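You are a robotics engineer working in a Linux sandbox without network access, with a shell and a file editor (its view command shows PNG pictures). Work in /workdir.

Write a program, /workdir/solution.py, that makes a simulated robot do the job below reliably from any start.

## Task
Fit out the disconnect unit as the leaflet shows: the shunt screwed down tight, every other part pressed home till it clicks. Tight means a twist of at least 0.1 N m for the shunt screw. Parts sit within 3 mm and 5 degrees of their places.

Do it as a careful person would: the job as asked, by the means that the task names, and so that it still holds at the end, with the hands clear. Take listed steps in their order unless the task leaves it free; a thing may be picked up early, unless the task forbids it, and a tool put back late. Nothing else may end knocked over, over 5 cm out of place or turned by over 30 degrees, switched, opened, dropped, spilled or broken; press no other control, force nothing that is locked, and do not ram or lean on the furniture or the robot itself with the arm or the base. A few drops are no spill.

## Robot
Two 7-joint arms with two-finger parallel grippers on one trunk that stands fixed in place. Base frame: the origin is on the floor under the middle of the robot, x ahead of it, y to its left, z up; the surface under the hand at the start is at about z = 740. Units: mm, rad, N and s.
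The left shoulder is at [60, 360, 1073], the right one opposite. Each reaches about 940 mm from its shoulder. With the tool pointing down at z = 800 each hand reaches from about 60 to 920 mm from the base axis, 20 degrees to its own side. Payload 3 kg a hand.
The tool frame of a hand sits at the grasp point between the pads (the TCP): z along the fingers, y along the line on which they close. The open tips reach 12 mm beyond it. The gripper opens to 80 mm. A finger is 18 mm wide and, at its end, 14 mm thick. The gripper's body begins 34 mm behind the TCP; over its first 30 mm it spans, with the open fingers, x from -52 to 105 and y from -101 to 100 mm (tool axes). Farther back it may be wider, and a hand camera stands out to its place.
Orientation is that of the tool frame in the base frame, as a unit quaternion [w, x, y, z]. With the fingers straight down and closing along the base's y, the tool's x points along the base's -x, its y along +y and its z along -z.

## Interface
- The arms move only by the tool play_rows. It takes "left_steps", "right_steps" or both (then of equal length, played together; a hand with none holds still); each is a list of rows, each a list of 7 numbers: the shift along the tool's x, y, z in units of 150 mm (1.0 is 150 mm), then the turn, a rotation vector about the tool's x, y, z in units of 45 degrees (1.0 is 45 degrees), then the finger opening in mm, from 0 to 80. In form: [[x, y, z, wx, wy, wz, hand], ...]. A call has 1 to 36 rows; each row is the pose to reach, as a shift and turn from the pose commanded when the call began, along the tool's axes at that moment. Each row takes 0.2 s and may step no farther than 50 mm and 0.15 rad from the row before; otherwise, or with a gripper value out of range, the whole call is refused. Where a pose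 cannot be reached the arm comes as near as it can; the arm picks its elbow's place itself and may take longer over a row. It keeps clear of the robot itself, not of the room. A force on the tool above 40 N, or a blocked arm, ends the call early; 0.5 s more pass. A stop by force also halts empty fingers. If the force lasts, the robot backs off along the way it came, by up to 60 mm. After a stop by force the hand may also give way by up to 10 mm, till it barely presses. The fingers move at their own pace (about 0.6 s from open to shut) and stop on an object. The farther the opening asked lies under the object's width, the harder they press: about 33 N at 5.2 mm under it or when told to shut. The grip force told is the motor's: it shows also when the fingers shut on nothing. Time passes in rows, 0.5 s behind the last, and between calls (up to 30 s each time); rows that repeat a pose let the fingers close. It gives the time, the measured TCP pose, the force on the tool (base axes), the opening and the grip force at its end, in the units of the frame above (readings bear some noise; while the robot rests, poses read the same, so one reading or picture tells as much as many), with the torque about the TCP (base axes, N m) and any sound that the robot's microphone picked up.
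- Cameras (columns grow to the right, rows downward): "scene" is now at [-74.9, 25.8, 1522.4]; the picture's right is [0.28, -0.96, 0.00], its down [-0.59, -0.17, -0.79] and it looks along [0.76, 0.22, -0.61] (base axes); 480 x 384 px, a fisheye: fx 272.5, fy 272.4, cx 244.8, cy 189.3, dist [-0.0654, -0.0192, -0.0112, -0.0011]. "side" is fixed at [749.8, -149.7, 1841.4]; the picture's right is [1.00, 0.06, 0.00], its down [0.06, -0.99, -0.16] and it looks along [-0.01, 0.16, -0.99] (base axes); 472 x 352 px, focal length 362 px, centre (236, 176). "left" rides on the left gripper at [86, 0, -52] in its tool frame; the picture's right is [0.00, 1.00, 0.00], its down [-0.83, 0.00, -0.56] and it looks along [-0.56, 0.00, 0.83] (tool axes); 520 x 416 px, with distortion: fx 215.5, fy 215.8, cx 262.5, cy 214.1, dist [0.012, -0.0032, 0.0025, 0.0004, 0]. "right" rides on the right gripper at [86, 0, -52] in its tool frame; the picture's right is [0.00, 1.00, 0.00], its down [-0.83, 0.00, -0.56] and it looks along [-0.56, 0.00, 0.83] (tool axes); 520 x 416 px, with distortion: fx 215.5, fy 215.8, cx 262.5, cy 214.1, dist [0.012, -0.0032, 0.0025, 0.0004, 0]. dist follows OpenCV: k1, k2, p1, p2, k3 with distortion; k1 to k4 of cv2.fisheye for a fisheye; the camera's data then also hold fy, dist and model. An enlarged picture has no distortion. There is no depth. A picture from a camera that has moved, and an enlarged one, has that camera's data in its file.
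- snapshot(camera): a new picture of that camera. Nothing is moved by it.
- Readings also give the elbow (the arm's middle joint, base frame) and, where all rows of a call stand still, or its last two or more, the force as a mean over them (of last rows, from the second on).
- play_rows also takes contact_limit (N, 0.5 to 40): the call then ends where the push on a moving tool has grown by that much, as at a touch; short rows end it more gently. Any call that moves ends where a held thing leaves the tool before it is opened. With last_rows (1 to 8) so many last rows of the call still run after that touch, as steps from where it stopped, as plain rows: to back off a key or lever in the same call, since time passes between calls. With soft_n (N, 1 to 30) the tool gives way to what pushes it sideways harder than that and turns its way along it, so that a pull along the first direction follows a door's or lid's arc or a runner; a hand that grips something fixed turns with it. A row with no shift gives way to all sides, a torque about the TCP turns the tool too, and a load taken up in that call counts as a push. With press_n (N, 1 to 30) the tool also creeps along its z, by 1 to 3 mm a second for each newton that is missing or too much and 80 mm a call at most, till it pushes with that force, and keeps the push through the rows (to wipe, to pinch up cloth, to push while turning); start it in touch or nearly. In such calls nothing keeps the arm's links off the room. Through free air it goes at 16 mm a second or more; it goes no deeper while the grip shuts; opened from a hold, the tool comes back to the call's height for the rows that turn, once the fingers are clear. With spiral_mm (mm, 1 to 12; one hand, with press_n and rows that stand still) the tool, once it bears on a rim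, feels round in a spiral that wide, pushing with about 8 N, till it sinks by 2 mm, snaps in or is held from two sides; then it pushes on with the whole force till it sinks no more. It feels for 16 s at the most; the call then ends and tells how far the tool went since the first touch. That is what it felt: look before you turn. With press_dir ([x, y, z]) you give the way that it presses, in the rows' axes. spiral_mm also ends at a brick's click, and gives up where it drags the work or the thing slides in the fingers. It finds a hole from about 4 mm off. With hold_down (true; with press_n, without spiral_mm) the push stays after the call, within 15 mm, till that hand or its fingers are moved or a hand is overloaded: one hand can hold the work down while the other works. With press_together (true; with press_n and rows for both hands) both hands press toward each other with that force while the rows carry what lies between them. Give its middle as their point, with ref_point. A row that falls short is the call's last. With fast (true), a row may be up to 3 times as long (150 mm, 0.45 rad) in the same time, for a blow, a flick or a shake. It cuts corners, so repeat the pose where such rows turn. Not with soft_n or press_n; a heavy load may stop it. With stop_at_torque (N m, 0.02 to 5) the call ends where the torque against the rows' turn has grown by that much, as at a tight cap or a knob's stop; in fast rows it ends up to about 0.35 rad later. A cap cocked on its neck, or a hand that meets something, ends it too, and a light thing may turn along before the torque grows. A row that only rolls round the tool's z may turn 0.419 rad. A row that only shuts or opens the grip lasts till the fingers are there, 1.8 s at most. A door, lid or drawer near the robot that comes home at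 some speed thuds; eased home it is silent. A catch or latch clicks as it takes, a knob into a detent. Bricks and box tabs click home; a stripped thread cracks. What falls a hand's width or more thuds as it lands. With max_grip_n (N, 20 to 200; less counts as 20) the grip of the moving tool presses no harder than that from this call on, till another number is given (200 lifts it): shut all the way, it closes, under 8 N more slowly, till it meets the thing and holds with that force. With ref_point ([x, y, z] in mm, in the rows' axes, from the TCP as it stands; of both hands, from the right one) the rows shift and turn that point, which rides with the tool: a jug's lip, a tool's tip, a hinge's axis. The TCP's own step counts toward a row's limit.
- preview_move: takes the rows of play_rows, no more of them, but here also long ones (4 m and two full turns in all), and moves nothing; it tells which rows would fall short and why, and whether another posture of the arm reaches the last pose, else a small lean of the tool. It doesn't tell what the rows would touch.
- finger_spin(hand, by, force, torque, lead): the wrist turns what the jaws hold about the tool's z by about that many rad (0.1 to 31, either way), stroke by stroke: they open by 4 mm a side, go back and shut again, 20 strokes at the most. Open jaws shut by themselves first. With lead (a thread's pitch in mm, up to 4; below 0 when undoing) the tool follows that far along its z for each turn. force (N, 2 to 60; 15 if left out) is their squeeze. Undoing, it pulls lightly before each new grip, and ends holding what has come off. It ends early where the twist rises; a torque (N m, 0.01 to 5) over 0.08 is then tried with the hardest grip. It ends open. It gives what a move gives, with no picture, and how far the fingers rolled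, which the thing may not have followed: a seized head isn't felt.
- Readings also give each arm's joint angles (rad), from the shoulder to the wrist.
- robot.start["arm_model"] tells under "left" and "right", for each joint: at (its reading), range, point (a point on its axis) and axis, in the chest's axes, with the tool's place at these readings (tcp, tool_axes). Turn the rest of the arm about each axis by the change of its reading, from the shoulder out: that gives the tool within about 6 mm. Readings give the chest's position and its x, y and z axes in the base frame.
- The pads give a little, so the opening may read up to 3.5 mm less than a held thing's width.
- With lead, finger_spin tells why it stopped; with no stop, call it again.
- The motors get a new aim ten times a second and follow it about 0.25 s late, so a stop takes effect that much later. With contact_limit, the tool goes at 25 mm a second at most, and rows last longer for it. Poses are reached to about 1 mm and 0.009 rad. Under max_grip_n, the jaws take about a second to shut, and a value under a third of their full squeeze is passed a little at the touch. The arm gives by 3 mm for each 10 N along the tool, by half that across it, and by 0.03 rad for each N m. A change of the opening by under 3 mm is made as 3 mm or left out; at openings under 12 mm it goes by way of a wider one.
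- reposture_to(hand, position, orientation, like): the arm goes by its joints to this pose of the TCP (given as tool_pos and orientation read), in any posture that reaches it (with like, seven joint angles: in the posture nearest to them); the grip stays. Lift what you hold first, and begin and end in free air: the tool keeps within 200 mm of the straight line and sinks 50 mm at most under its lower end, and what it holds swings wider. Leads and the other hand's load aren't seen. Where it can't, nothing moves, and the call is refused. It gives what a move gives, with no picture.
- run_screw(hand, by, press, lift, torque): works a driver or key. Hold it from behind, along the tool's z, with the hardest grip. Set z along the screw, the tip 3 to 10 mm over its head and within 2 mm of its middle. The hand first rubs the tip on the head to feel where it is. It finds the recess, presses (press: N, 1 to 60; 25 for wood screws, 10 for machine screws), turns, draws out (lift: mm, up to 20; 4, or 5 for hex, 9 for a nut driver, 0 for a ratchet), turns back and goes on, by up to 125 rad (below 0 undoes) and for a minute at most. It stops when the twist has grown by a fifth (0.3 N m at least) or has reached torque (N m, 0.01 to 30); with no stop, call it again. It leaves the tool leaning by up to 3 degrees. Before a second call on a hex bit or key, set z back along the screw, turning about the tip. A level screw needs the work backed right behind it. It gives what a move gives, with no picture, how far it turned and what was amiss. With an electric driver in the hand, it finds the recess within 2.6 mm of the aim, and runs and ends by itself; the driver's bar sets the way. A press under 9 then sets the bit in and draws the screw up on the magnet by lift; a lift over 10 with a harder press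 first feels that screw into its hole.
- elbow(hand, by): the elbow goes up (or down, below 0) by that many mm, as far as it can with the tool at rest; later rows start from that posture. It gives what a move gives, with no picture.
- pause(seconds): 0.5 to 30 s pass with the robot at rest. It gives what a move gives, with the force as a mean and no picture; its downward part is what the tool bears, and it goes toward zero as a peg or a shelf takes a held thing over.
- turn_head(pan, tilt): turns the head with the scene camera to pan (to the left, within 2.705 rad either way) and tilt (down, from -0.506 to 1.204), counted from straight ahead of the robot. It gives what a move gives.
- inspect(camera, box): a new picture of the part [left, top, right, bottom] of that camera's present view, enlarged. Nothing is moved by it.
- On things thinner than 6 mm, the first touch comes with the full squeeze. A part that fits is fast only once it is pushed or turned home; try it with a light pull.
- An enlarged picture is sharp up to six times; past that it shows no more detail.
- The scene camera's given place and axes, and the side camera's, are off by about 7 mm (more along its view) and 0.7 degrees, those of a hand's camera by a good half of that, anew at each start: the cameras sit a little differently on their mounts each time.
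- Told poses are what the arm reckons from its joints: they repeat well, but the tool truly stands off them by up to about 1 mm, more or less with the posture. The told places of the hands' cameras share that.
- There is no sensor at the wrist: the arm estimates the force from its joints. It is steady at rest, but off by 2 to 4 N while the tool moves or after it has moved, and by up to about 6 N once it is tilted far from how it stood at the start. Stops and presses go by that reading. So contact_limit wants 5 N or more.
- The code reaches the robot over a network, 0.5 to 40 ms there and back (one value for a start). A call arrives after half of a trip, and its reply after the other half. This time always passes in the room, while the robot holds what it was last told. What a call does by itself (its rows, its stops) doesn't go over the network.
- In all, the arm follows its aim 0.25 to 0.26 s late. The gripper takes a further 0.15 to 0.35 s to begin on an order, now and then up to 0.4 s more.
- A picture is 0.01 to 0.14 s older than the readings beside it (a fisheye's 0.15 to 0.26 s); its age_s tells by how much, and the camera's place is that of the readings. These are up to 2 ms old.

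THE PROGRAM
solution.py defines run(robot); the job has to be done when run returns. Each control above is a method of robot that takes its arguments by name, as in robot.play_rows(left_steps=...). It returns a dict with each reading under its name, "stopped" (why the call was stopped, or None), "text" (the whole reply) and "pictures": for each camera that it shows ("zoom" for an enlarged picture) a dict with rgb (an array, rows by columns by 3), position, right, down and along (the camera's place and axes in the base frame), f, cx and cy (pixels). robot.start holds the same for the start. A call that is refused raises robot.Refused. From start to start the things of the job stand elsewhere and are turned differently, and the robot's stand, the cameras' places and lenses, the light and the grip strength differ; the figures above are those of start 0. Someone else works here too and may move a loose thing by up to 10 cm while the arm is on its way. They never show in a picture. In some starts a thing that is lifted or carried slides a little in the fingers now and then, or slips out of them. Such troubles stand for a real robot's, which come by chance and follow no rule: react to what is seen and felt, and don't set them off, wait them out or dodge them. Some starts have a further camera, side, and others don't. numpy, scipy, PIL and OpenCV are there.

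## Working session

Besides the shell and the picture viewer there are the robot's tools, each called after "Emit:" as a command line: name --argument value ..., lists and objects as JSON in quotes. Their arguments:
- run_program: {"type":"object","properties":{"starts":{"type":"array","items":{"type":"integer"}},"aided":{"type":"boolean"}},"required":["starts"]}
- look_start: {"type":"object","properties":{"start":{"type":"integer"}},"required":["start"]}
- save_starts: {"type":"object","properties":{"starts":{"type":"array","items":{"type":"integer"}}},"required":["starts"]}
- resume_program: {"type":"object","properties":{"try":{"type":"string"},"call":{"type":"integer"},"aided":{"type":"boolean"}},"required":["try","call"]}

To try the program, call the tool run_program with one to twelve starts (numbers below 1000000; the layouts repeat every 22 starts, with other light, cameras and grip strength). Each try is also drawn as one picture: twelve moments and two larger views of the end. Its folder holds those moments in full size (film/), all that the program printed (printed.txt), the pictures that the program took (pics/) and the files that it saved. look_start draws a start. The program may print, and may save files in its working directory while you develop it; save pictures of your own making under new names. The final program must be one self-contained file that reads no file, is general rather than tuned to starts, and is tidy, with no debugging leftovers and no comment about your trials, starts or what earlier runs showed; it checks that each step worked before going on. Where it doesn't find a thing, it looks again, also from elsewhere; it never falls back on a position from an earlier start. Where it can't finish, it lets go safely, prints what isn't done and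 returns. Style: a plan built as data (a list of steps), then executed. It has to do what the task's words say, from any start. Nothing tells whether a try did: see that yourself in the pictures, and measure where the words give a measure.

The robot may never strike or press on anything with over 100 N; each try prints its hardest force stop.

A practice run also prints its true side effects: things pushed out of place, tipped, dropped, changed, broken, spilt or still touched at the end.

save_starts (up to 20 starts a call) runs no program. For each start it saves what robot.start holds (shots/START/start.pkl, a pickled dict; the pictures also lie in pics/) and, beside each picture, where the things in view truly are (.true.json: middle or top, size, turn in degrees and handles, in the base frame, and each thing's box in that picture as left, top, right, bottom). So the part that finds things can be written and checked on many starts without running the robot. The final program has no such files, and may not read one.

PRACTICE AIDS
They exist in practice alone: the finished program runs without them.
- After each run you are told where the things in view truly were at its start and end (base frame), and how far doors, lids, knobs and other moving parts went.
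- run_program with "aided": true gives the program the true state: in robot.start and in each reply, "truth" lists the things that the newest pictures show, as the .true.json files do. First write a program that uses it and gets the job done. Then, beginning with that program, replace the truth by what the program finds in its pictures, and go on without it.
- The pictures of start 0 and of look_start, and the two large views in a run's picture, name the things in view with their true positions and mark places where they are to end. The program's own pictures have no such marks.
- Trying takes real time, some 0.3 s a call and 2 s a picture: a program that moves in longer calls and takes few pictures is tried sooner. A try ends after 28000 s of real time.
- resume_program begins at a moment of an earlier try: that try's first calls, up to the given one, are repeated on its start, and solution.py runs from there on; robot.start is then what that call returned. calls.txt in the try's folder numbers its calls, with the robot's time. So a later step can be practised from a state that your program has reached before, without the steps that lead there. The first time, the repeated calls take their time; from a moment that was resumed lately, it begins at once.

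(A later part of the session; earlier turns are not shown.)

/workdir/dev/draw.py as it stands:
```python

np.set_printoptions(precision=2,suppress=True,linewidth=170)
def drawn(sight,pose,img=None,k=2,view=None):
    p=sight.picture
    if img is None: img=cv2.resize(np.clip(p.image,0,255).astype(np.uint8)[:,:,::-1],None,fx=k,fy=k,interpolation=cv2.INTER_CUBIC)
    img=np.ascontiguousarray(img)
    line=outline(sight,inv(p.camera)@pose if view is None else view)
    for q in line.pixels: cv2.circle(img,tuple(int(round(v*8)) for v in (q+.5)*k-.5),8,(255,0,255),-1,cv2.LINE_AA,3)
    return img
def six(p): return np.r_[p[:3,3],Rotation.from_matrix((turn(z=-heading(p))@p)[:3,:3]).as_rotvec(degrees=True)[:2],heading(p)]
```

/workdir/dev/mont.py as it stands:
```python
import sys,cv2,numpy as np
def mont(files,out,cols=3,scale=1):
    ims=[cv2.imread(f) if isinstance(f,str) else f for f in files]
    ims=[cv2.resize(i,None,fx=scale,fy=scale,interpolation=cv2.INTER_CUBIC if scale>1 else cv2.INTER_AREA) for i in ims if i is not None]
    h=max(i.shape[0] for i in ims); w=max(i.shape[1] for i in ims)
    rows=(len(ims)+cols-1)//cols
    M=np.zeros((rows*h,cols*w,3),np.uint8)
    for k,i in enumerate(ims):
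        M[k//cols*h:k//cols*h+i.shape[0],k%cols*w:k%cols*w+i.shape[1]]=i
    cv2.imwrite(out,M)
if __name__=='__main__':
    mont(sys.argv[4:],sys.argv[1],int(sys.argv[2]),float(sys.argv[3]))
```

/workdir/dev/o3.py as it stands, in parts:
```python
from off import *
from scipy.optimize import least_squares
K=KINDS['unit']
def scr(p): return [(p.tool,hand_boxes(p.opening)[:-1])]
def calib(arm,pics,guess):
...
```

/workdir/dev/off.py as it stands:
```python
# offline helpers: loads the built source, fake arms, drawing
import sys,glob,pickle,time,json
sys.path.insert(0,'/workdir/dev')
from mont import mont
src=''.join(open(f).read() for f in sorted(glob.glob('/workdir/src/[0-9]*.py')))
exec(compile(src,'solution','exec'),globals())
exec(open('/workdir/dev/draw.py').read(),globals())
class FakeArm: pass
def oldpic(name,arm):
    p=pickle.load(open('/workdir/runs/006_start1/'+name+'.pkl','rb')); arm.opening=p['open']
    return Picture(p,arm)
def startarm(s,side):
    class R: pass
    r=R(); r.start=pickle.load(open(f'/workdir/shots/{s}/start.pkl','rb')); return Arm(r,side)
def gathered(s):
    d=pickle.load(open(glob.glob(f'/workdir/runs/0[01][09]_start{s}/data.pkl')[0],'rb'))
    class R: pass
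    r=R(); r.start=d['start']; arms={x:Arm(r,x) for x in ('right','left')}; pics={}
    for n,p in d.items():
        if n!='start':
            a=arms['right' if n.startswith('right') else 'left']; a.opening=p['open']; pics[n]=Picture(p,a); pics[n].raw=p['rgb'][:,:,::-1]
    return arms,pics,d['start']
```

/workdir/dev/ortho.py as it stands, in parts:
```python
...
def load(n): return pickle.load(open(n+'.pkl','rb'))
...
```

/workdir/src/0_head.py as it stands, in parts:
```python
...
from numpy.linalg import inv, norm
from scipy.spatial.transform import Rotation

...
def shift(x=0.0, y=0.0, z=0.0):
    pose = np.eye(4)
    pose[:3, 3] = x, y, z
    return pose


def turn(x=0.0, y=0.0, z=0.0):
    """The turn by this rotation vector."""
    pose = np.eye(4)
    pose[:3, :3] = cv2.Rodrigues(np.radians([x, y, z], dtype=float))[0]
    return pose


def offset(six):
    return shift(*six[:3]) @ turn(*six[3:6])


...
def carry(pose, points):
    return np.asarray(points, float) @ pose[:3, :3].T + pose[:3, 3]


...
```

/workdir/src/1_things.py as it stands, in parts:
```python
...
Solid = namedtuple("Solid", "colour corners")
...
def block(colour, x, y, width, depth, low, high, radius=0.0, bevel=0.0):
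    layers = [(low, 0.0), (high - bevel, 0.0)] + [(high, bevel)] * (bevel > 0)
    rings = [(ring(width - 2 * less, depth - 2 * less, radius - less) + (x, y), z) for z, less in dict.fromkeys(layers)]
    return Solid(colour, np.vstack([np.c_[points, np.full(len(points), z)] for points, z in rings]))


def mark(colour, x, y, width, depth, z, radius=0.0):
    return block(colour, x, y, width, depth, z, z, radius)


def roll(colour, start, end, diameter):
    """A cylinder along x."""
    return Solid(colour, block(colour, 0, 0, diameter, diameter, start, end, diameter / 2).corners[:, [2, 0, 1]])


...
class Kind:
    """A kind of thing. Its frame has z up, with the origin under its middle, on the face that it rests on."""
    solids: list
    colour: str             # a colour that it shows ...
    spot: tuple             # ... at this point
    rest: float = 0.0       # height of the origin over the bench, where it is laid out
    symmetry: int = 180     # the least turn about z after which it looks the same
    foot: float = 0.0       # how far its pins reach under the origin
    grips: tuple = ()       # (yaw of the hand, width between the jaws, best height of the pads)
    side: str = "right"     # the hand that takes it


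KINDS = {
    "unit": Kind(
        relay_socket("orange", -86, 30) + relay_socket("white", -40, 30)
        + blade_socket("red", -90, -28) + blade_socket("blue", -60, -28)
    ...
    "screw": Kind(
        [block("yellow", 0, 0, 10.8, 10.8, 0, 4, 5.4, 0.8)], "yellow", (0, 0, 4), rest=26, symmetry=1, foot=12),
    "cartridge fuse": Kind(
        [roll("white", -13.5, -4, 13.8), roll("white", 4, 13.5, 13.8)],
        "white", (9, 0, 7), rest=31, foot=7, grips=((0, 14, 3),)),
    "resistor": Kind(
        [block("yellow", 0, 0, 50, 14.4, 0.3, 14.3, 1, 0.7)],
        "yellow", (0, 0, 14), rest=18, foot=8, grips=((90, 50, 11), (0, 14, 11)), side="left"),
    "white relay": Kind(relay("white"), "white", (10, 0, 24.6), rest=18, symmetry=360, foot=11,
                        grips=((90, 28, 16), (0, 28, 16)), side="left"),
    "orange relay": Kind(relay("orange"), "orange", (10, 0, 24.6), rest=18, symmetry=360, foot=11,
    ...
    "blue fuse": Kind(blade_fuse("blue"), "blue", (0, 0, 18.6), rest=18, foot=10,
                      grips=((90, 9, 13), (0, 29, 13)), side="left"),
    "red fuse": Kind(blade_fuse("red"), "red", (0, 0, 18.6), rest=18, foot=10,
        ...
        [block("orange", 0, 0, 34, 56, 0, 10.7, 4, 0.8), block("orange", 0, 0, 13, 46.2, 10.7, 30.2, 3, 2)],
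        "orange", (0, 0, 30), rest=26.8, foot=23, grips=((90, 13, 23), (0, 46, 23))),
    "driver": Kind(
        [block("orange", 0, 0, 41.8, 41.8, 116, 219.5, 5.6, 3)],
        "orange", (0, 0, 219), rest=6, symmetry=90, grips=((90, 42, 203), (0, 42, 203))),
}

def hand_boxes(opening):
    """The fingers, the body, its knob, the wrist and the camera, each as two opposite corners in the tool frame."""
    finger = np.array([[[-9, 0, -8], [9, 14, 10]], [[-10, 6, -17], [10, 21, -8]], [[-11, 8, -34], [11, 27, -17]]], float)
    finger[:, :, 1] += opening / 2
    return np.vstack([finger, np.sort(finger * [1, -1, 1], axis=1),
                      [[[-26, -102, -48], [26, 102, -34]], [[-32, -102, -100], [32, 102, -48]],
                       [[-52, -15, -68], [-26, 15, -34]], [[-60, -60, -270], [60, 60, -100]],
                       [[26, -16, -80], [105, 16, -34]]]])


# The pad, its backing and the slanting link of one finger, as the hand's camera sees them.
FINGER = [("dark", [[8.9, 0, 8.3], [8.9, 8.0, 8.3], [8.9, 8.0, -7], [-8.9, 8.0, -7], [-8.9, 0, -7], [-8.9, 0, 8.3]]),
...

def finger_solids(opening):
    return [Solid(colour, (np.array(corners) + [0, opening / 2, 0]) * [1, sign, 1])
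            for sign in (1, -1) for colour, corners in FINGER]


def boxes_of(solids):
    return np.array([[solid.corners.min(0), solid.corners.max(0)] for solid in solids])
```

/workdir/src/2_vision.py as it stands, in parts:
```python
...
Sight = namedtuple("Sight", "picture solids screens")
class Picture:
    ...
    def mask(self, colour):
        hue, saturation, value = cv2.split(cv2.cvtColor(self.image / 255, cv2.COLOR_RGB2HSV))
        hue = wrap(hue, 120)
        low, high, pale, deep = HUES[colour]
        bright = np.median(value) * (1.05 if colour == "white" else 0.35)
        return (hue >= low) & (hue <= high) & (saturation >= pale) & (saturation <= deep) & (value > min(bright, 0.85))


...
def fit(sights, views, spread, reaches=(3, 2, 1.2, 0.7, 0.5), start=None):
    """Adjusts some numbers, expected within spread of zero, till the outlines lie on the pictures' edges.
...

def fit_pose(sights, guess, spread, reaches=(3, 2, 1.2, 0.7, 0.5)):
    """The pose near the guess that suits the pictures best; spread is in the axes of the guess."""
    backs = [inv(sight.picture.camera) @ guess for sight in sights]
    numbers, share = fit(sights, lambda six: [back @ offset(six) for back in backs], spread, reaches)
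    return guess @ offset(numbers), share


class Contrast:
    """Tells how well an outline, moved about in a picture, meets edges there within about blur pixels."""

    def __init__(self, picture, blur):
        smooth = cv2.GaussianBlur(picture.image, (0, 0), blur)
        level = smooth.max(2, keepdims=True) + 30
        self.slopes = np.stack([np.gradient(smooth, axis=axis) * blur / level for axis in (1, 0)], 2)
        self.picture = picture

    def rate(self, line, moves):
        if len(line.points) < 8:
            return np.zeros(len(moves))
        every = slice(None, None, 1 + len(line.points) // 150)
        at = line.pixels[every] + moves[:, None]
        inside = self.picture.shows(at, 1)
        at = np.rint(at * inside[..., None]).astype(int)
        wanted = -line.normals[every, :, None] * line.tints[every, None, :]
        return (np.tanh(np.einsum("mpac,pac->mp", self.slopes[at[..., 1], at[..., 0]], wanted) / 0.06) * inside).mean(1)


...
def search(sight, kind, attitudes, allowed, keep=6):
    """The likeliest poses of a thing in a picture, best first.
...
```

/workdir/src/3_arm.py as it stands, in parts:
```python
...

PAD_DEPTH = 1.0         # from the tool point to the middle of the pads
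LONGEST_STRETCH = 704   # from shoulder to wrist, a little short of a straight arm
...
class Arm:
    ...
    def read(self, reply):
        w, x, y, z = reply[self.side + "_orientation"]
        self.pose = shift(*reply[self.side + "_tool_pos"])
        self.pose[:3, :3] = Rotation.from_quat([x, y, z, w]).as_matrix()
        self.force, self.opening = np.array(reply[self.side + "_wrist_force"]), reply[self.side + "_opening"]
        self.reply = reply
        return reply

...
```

View /workdir/view/m1.png

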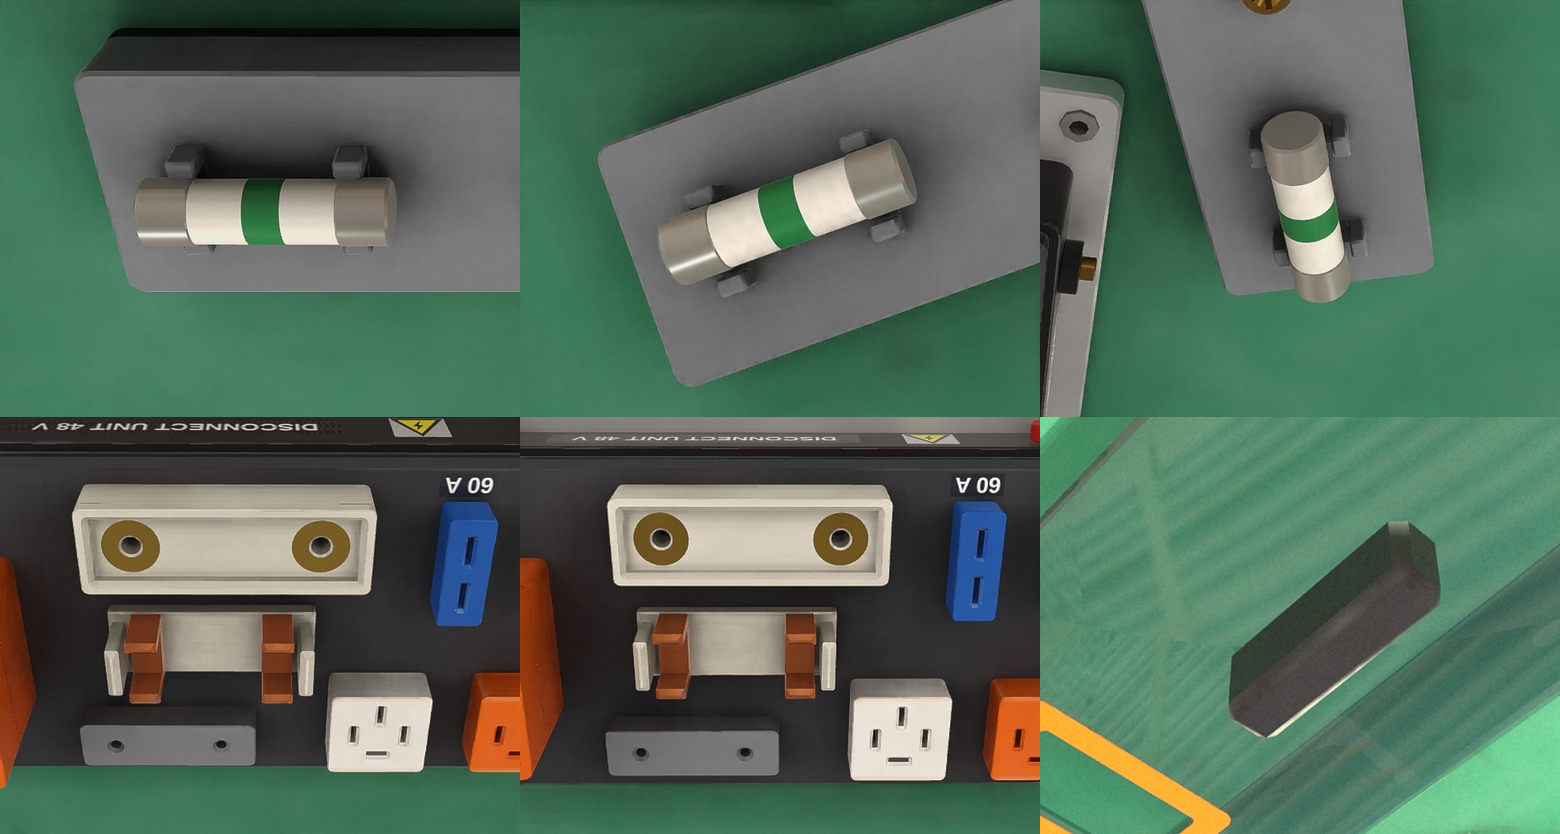

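```bash
cd /workdir; python3 - <<'EOF'
p='src/1_things.py'; s=open(p).read()
a=s.index("# The pad, its backing"); b=s.index("def boxes_of")
s=s[:a]+'''def finger_solids(opening):
    """The pads and their backings, as the hand's camera sees them."""
    pad = block("dark", 0, 4.8, 18, 9, -5.3, 9.6).corners
    backing = block("white", 9, 11.85, 0, 5, -5.8, 9.7).corners
    return [Solid(colour, (corners + [0, opening / 2, 0]) * [1, sign, 1])
            for sign in (1, -1) for colour, corners in (("dark", pad), ("white", backing))]


'''+s[b:]
s=s.replace("[[[-9, 0, -8], [9, 14, 10]], [[-10, 6, -17], [10, 21, -8]], [[-11, 8, -34], [11, 27, -17]]]","[[[-9, 0, -6], [9, 14.5, 10.5]], [[-10, 7, -15], [10, 21, -6]], [[-11, 12, -34], [11, 30, -15]]]")
s=s.replace('''    side: str = "right"     # the hand that takes it
''','''    side: str = "right"     # the hand that takes it
    stand: tuple = ()       # the solids of what it is laid out on
''')
s=s.replace('''

KINDS = {''','''

TRAY = (block(None, 0, 0, 70, 56, -18, 0),)
KINDS = {''')
s=s.replace('''rest=26, symmetry=1, foot=12),''','''rest=26, symmetry=1, foot=12,
        stand=(block(None, 0, 0, 60, 60, -26, -8),)),''')
s=s.replace('''        [roll("white", -13.5, -4, 13.8), roll("white", 4, 13.5, 13.8)],
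        "white", (9, 0, 7), rest=31, foot=7, grips=((0, 14, 3),)),''','''        [roll("white", -13.5, -4, 13.8), roll("white", 4, 13.5, 13.8), roll(None, -25.5, -14, 14), roll(None, 14, 25.5, 14)],
        "white", (9, 0, 7), rest=31, foot=7, grips=((0, 14, 3),),
        stand=(block(None, 0, 0, 80, 56, -31, -13), block(None, -18, 0, 7, 26, -13, -1), block(None, 18, 0, 7, 26, -13, -1))),''')
s=s.replace('side="left"),\n    "white relay"','side="left", stand=TRAY),\n    "white relay"')
s=s.replace('(0, 28, 16)), side="left")','(0, 28, 16)), side="left", stand=TRAY)').replace('(0, 29, 13)), side="left")','(0, 29, 13)), side="left", stand=TRAY)')
s=s.replace('''grips=((90, 13, 23), (0, 46, 23))),''','''grips=((90, 13, 23), (0, 46, 23)),
        stand=(block(None, 0, 0, 60, 56, -27, -9),)),''')
s=s.replace('''        [block("orange", 0, 0, 41.8, 41.8, 116, 219.5, 5.6, 3)],''','''        [block("orange", 0, 0, 41.8, 41.8, 116, 219.5, 5.6, 3), block(None, 0, 0, 24, 24, 88, 116),
         block(None, 0, 0, 6, 6, 0, 88)],''')
s=s.replace('''grips=((90, 42, 203), (0, 42, 203))),''','''grips=((90, 42, 203), (0, 42, 203)),
        stand=(block(None, 0, 0, 108, 108, -6, 64),)),''')
s=s.replace('''def hand_boxes(opening):''','''def kind_of(name):
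    return KINDS[name.rstrip(" 12")]


def hand_boxes(opening):''')
open(p,'w').write(s)
p='src/2_vision.py'; s=open(p).read()
a=s.index("def fit_pose"); b=s.index("class Contrast")
s=s[:a]+'''def fit_pose(sights, guess, spread, reaches=(3, 2, 1.2, 0.7, 0.5), about=None):
    """The pose near the guess that suits the pictures best; spread is in the axes of about, or else of the guess."""
    about = guess if about is None else about
    backs, rest = [inv(sight.picture.camera) @ about for sight in sights], inv(about) @ guess
    numbers, share = fit(sights, lambda six: [back @ offset(six) @ rest for back in backs], spread, reaches)
    return about @ offset(numbers) @ rest, share


'''+s[b:]
open(p,'w').write(s)
p='src/3_arm.py'; s=open(p).read()
s=s.replace("PAD_DEPTH = 1.0 ","PAD_DEPTH = 2.0 ")
open(p,'w').write(s)
p='src/0_head.py'; s=open(p).read()
s=s.replace("from scipy.spatial","from scipy.optimize import least_squares\nfrom scipy.spatial")
open(p,'w').write(s)
EOF
cat > dev/o5.py <<'EOF'
from off import *
M=pickle.load(open('mounts2.pkl','rb'))
TN={'shunt':'copper shunt','screw':'shunt screw','cartridge fuse':'cartridge fuse','resistor':'precharge resistor','white relay':'heater relay','orange relay':'precharge relay','blue fuse':'large blade fuse','red fuse':'large blade fuse','cover':'clear cover','service plug':'service plug','driver':'electric cross screwdriver'}
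def scr(p): return [(p.tool,hand_boxes(p.opening)[:-1])]
unit=shift(769.5,-48,740)@turn(z=-90)
def allowed(s):
    l=carry(inv(unit),np.c_[s,np.full(len(s),740)])
    return ((abs(l[:,0])>125)|(abs(l[:,1])>65))&(s[:,0]<1010)&(s[:,0]>480)&(abs(s[:,1])<600)
for s in range(2,8):
    arms,P,st=gathered(s)
    T=[t for c in ('scene','left','right') for t in json.load(open(f'/workdir/shots/{s}/pics/000_{c}.true.json'))['things']]
    out=[]
    for n,k in KINDS.items():
        if n=='unit': continue
        arms[k.side].mount=M[s,k.side]; p=P[k.side+'wide']; t=time.time()
        c=search(Sight(p,k.solids,scr(p)),k,[shift(z=740+k.rest)],allowed)
        d=[min(norm(np.array(t['centre'][:2])-x[:2,3]) for t in T if t['name']==TN[n]) for x in c]
        r=[i for i,x in enumerate(d) if x<6]
        out.append(f"{n[:8]}:{r[0] if r else '-'}/{len(c)} {time.time()-t:.1f}s")
    print(s,' | '.join(out))
EOF
cd dev; python3 o5.py
```

```text
2 shunt:0/6 1.2s | screw:0/6 0.0s | cartridg:0/6 0.6s | resistor:0/6 0.2s | white re:-/6 1.5s | orange r:0/6 0.4s | blue fus:0/6 0.0s | red fuse:0/6 0.0s | cover:0/6 4.0s | service :0/6 0.8s | driver:-/6 0.3s
3 shunt:0/6 1.2s | screw:0/6 0.0s | cartridg:0/6 0.6s | resistor:0/6 0.2s | white re:-/6 1.3s | orange r:-/6 0.2s | blue fus:0/6 0.0s | red fuse:0/6 0.0s | cover:0/6 3.3s | service :0/6 0.8s | driver:-/6 0.3s
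4 shunt:0/6 1.5s | screw:1/6 0.0s | cartridg:0/6 0.5s | resistor:0/6 0.2s | white re:1/6 1.7s | orange r:0/6 0.5s | blue fus:0/6 0.0s | red fuse:0/6 0.1s | cover:-/6 5.6s | service :0/6 0.9s | driver:0/6 0.3s
5 shunt:0/6 1.3s | screw:1/6 0.0s | cartridg:0/6 0.5s | resistor:1/6 0.3s | white re:-/6 1.6s | orange r:0/6 0.5s | blue fus:0/6 0.0s | red fuse:0/6 0.0s | cover:0/6 5.6s | service :0/6 0.7s | driver:-/6 0.2s
6 shunt:0/6 1.3s | screw:0/6 0.0s | cartridg:0/6 0.6s | resistor:0/6 0.2s | white re:-/6 1.7s | orange r:0/6 0.5s | blue fus:0/6 0.0s | red fuse:0/6 0.1s | cover:0/6 4.4s | service :0/6 0.8s | driver:-/6 0.3s
7 shunt:0/6 1.8s | screw:0/6 0.0s | cartridg:0/6 0.6s | resistor:0/6 0.2s | white re:3/6 1.7s | orange r:0/6 0.5s | blue fus:0/6 0.0s | red fuse:0/6 0.0s | cover:0/6 5.2s | service :0/6 1.3s | driver:0/6 0.4s
```

```bash
cd /workdir/dev; python3 -c "
from off import *
ims=[];ms=[]
for s in (3,4,5,7):
    a,p,_=gathered(s); p=p['leftwide']; ims.append(p.raw); m=p.raw//3; m[p.mask('white')]=255; m[p.mask('yellow')]=(0,255,255); ms.append(m)
mont(ims+ms,'../view/m1.png',4,0.8)"
```

```text
(no output)
```

View /workdir/view/m1.png

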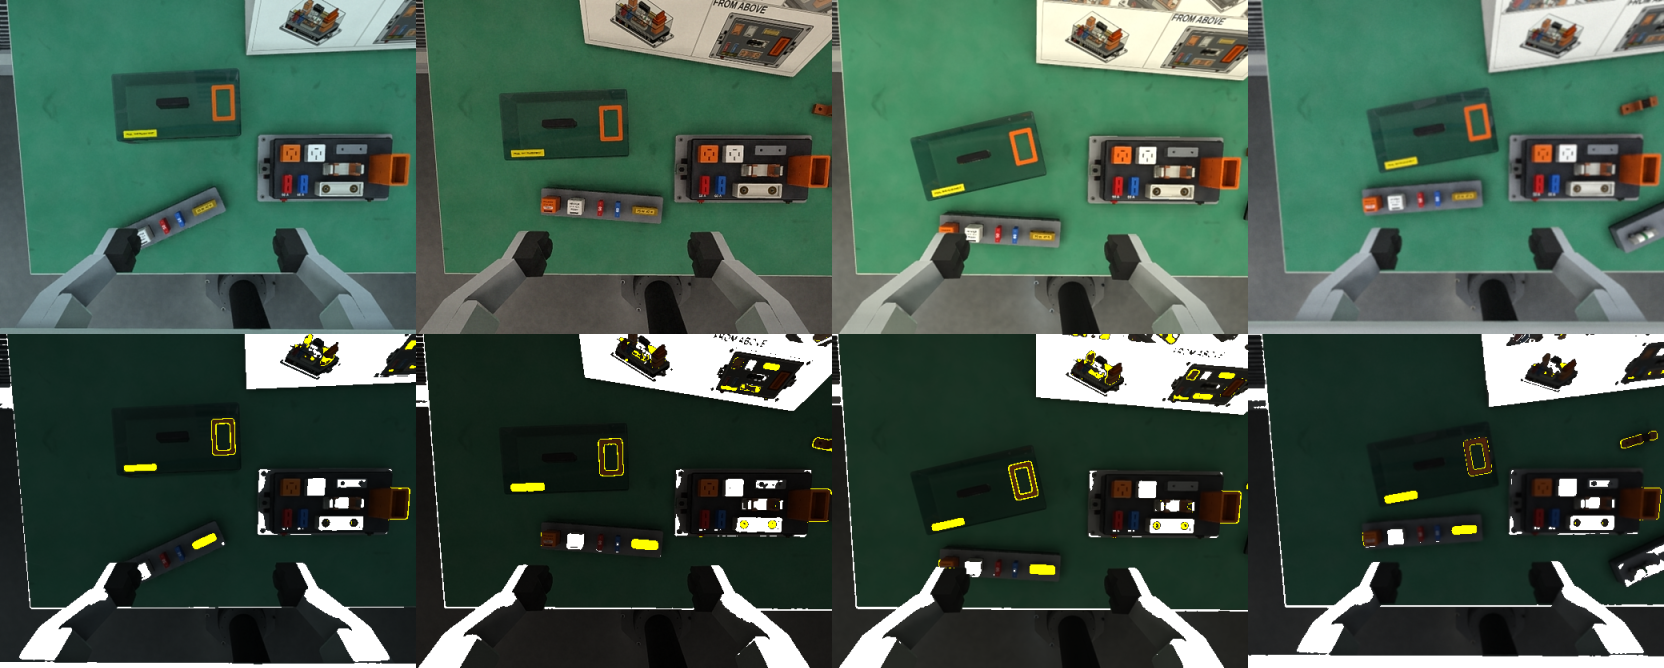

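```bash
cd /workdir/dev; cat > o6.py <<'EOF'
from off import *
a=startarm(1,'left')
K=KINDS['unit']
exec(open('o3.py').read().split('res={}')[0].split('from scipy.optimize import least_squares')[1])
n,share,u,sh=calib(a,[oldpic(x,a) for x in ('v0','v1','v2','v3','v4') ],shift(769,-48,740)@turn(z=-90)); print(n,share,sh)
a.mount0=a.mount
pics=[oldpic(x,a) for x in ('c0','c0b','c1','c1b','c2','c2b')]
S=[block("dark",0,0,56,14,50,72,3,2),mark("orange",86,0,40.6,62.6,50,2),mark("window",86,0,25.2,47,50,1),mark("yellow",-77,-47,56,11,50)]
g=shift(858,219,740)@turn(z=-92.5)
g,sh=fit_pose([Sight(p,S[:3],[]) for p in pics],g,[5,5,.1,.01,.01,5],(6,4,3,2,1,.5)); print(six(g),sh)
sights=[Sight(p,[s],[]) for p in pics for s in S]
def A(n,j):
    c=S[j].corners.mean(0); q=n[6*j:6*j+6]
    return shift(*(c+q[:3]))@np.diag([*(1+q[3:]/np.maximum(np.ptp(S[j].corners,axis=0),1)),1])@shift(*-c)
views=lambda n:[inv(p.camera)@g@offset(n[24:])@A(n,j) for p in pics for j in range(4)]
n,sh=fit(sights,views,[0,0,2,2,2,2]+[3,0,2,3,3,0]*2+[9,4,2,9,3,0]+[3,3,0,0,0,2],(8,5,3,2,1,.5,.4)); print(sh,six(g@offset(n[24:])))
for j in range(4):
    c=carry(A(n,j),S[j].corners); print((c.max(0)+c.min(0))/2,np.ptp(c,axis=0),c[:,2].min(),c[:,2].max())
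V=views(n); ims=[]
for i in (0,2,4):
    img=None
    for j in range(4): img=drawn(sights[4*i+j],None,img,1,V[4*i+j])
    ims.append(img)
ims+=['../runs/006_start1/%s.png'%x for x in ('d1b','d2','d3')]
mont(ims,'../view/m1.png',3,1)
EOF
python3 o6.py
```

```text
[-2.75 -1.45  0.23  0.03  0.01  0.05 -0.32  0.16 -0.62  0.02  0.06  0.47] 0.9790514851725319 [np.float64(0.96), np.float64(0.99), np.float64(0.97), np.float64(0.99), np.float64(0.99)]
[857.01 220.76 740.     0.     0.   -93.02] 0.5072601693151606
0.8715732310219845 [857.01 221.6  740.     0.     0.   -92.84]
[-0.   -0.   60.71] [55.22 13.98 17.06] 52.174390850739805 69.2370874289346
[88.4   0.   48.51] [40.91 62.68  0.  ] 48.51254831278769 48.51254831278769
[88.47  0.   48.21] [25.59 47.53  0.  ] 48.20754436692851 48.20754436692851
[-74.99 -47.78  48.81] [42.53 12.31  0.  ] 48.80824200563218 48.80824200563218
```

View /workdir/view/m1.png

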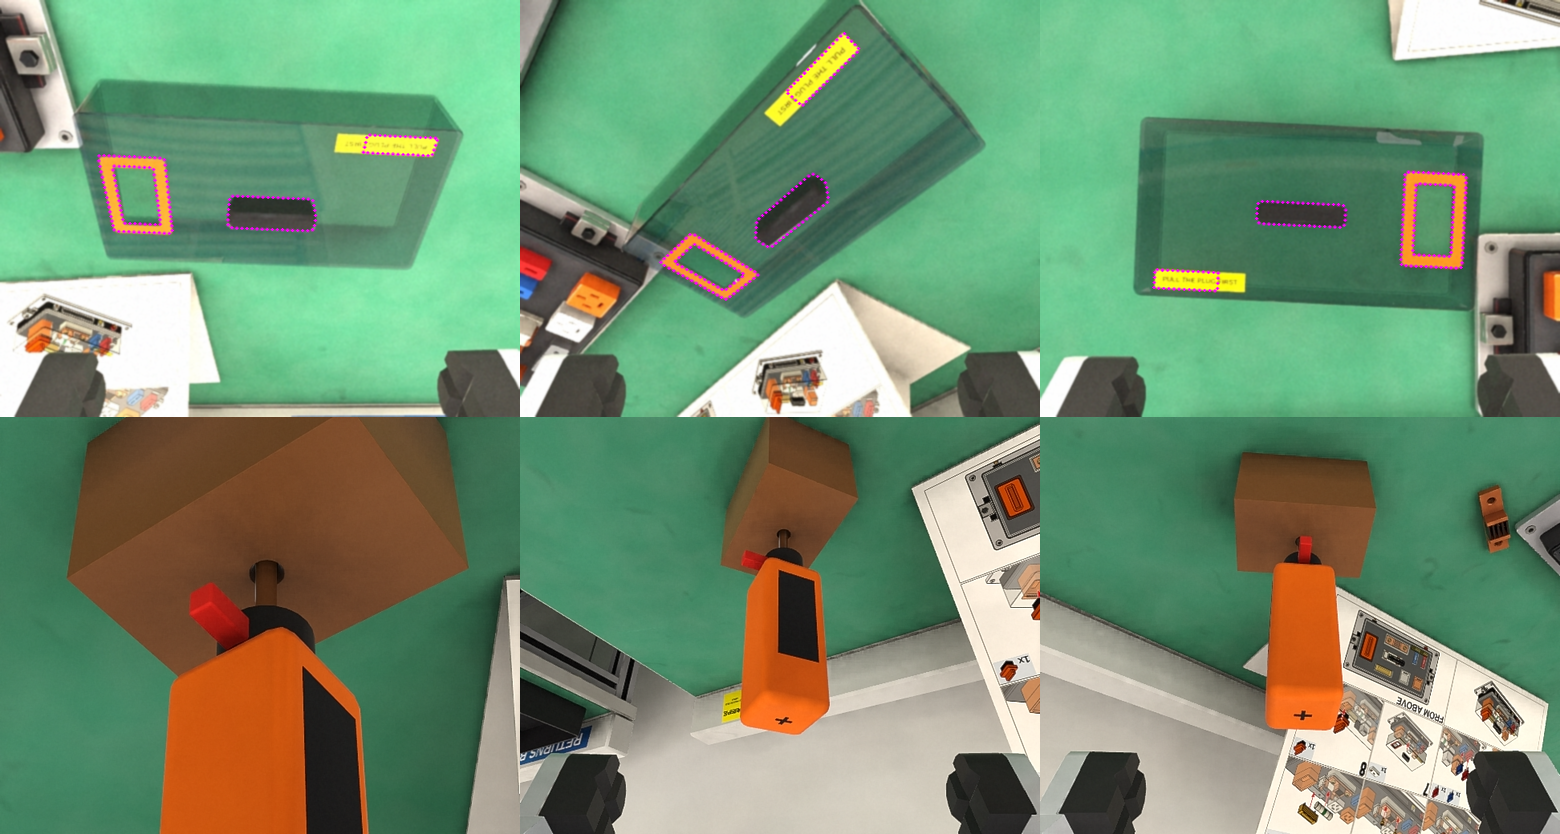

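```bash
cd /workdir/dev; cat > o6.py <<'EOF'
from off import *
K=KINDS['unit']
exec(open('o3.py').read().split('res={}')[0].split('from scipy.optimize import least_squares')[1])
def shape(pics,g,S,spreads,free=(3,3,0,0,0,2),reaches=(3,2,1,.5,.4),show=(),screens=lambda p:[]):
    m=len(S); sights=[Sight(p,[s],screens(p)) for p in pics for s in S]
    def A(n,j):
        c=S[j].corners.mean(0); q=n[6*j:6*j+6]
        return shift(*(c+q[:3]))@np.diag([*(1+q[3:]/np.maximum(np.ptp(S[j].corners,axis=0),1)),1])@shift(*-c)
    views=lambda n:[inv(p.camera)@g@offset(n[6*m:])@A(n,j) for p in pics for j in range(m)]
    n,sh=fit(sights,views,np.r_[np.ravel(spreads),free],reaches); print('share',round(sh,2),six(g@offset(n[6*m:])))
    for j in range(m):
        c=carry(A(n,j),S[j].corners); print(' ',S[j].colour,((c.max(0)+c.min(0))/2)[:2],np.ptp(c,axis=0)[:2],'z %.2f %.2f'%(c[:,2].min(),c[:,2].max()))
    V=views(n); ims=[]
    for i in show:
        img=None
        for j in range(m): img=drawn(sights[m*i+j],None,img,1,V[m*i+j])
        ims.append(img)
    return ims
if __name__=='__main__':
    a=startarm(1,'left')
    n,share,u,sh=calib(a,[oldpic(x,a) for x in ('v0','v1','v2','v3','v4') ],shift(769,-48,740)@turn(z=-90))
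    pics=[oldpic(x,a) for x in ('c0','c0b','c1','c1b','c2','c2b')]
    S=[block("dark",0,0,56,14,49,70,3,2),mark("orange",88,0,40.6,62.6,48.5,2),mark("window",88,0,25.2,47,48.5,1),mark("yellow",-66,-47.7,60,12,48.5),block("dark",0,0,230,120,0,48,3)]
    ims=shape(pics,shift(857,221.6,740)@turn(z=-92.8),S,[[0,0,2,2,2,2],[3,0,2,3,3,0],[3,0,2,3,3,0],[2,2,2,2,2,0],[2,2,2,3,3,3]],show=(0,2,4))
    r=startarm(1,'right'); pics=[oldpic('u%da'%i,r) for i in range(8)]
    n,share,u,sh=calib(r,pics,shift(769,-48,740)@turn(z=-90)); print(n,share)
    ims+=shape(pics,u,[block('dark',0,0,232,122,5,28,4),block('white',0,0,276,140,0,5,4)],[[3,3,3,4,4,4]]*2,free=[0]*6,reaches=(5,3,2,1,.5),show=(0,2,5))
    mont(ims,'../view/m1.png',3,1)
    print([ (t['name'],t['size'],t['centre']) for t in json.load(open('/workdir/shots/1/pics/000_scene.true.json'))['things']][8:])
EOF
python3 o6.py
```

```text
share 0.85 [857.02 221.57 740.     0.    -0.   -92.93]
  dark [-0. -0.] [55.2  13.99] z 52.16 69.28
  orange [88.4  0. ] [40.92 62.71] z 48.49 48.49
  window [88.48  0.  ] [25.6  47.46] z 48.15 48.15
  yellow [-66.18 -47.99] [60.09 12.32] z 49.16 49.16
  dark [2.58 0.16] [227.22 119.5 ] z -0.83 48.60
[-1.85  1.57 -3.93  0.22  0.39 -0.31  0.02  0.18  0.31  0.03  0.11  0.3 ] 0.9662331165582791
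share 0.75 [769.18 -48.02 740.31   0.03   0.11 -89.7 ]
  dark [2.12 0.03] [229.63 119.27] z 6.56 29.81
  white [2.14 0.03] [276.64 140.54] z 6.35 7.06Traceback (most recent call last):
  File "/workdir/dev/o6.py", line 29, in <module>
    print([ (t['name'],t['size'],t['centre']) for t in json.load(open('/workdir/shots/1/pics/000_scene.true.json'))['things']][8:])
                       ~^^^^^^^^
KeyError: 'size'
```

View /workdir/view/m1.png

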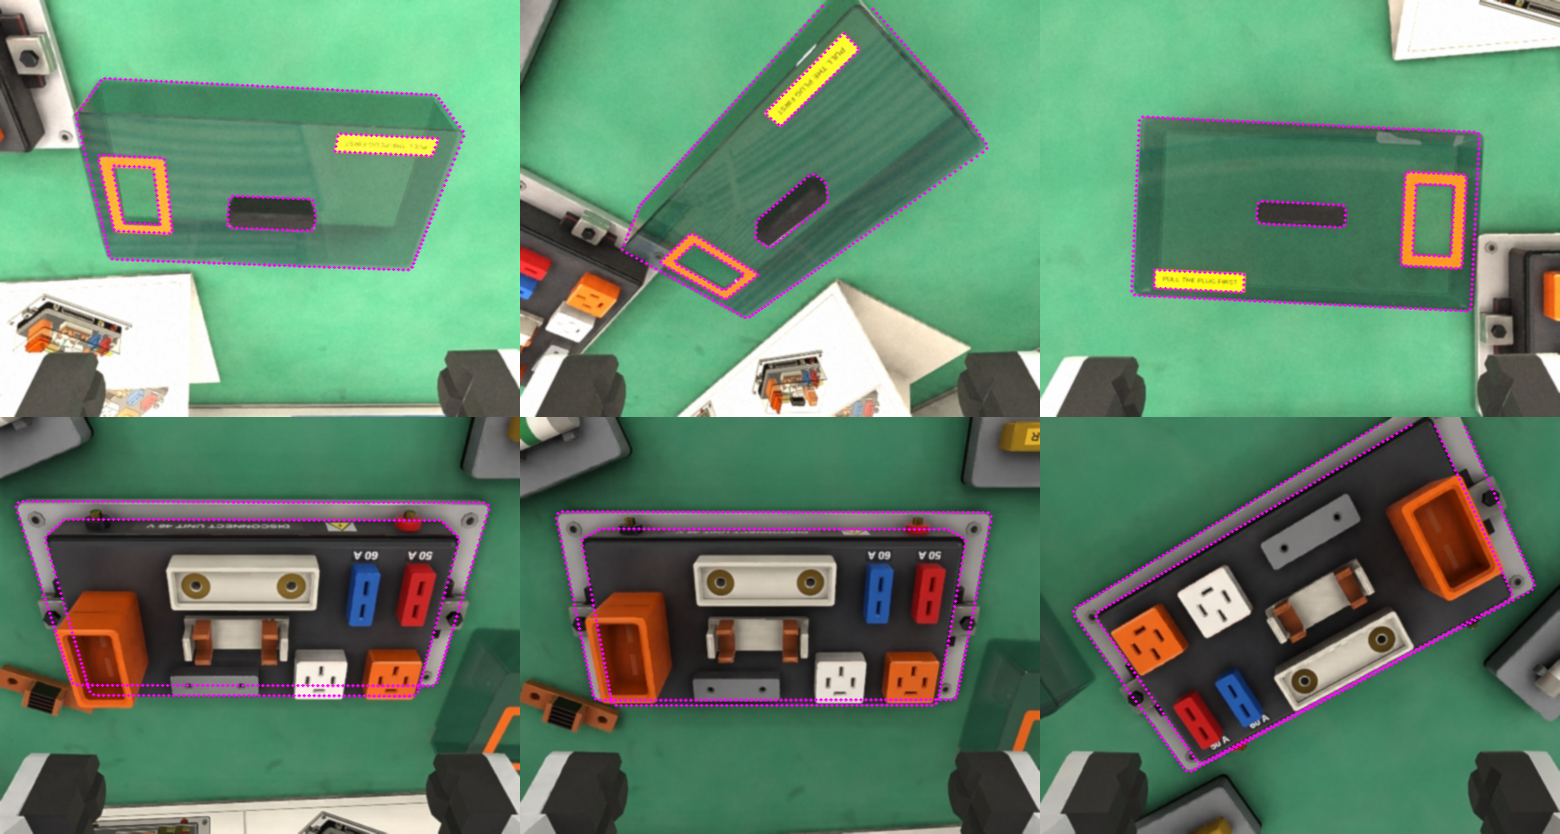

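```bash
cd /workdir/dev; cat > o7.py <<'EOF'
from o6 import *
M=pickle.load(open('mounts2.pkl','rb'))
for s in range(2,8):
    arms,P,st=gathered(s); arms['left'].mount=M[s,'left']
    t=[t for c in ('scene','left','right') for t in json.load(open(f'/workdir/shots/{s}/pics/000_{c}.true.json'))['things'] if t['name']=='clear cover'][0]
    g=shift(*t['centre'][:2],740)@turn(z=t['yaw']); print(t['size'])
    S=[block("dark",-3,0,55.5,14,49,70,3,2),mark("orange",85,0,40.6,62.6,48.5,2),mark("yellow",-69,-47.7,60,12,48.5),block("dark",0,0,230,120,0,48,3)]
    shape([P['leftwide'],P['leftq0'],P['leftq1']],g,S,[[3,0,0,2,2,0],[3,0,0,3,3,0],[2,0,0,2,2,0],[2,0,0,3,3,0]],free=(0,3,0,0,0,2))
EOF
python3 o7.py | awk '{printf "%s ", $0; if (NR%6==0) print ""}' | sed 's/z [0-9. -]*//g; s/  */ /g'
```

```text
[230.0, 120.0, 72.0] share 0.81 [831.05 270.02 740. 0. 0. -91.35] dark [-3.61 0. ] [55.64 13.19] orange [82.06 -0. ] [41.02 63.19] yellow [-69. -47.7] [60. 13.49] dark [-1.24 0. ] [228.8 121.02] 
[230.0, 120.0, 72.0] share 0.98 [887.84 247.99 740. -0. 0. -87.65] dark [-2.54 0. ] [54.3 12.64] orange [85.94 0. ] [40.43 62.42] yellow [-68.45 -47.7 ] [60.26 12.26] dark [ 1.82 -0. ] [229.85 120.12] 
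[230.0, 120.0, 72.0] share 0.88 [852.32 300.05 740. 0. 0. -87.93] dark [-7.34 -0. ] [55.12 13.2 ] orange [81.34 -0. ] [40.57 62.79] yellow [-68.99 -47.7 ] [60. 12.48] dark [-1.33 0. ] [228.24 120.31] 
[230.0, 120.0, 72.0] share 0.95 [793.75 301.94 740. -0. -0. -76.94] dark [-2.77 0. ] [54.4 13.02] orange [85.23 -0. ] [40.46 62.45] yellow [-69.11 -47.7 ] [60.38 12. ] dark [ 1.55 -0. ] [229.73 119.93] 
[230.0, 120.0, 72.0] share 0.96 [847.8 288.81 740. 0. 0. -80.6 ] dark [-5.64 0. ] [55.06 13.04] orange [82.44 0. ] [40.52 62.51] yellow [-72.06 -47.7 ] [60.61 12.55] dark [-1.71 0. ] [230. 120.06] 
[230.0, 120.0, 72.0] share 0.97 [843.57 243.1 740. 0. 0. -79.87] dark [-5.55 -0. ] [54.21 13.05] orange [82.89 -0. ] [40.78 62.66] yellow [-71.03 -47.7 ] [60.51 12.83] dark [-1. 0.] [229.06 119.39] 
```

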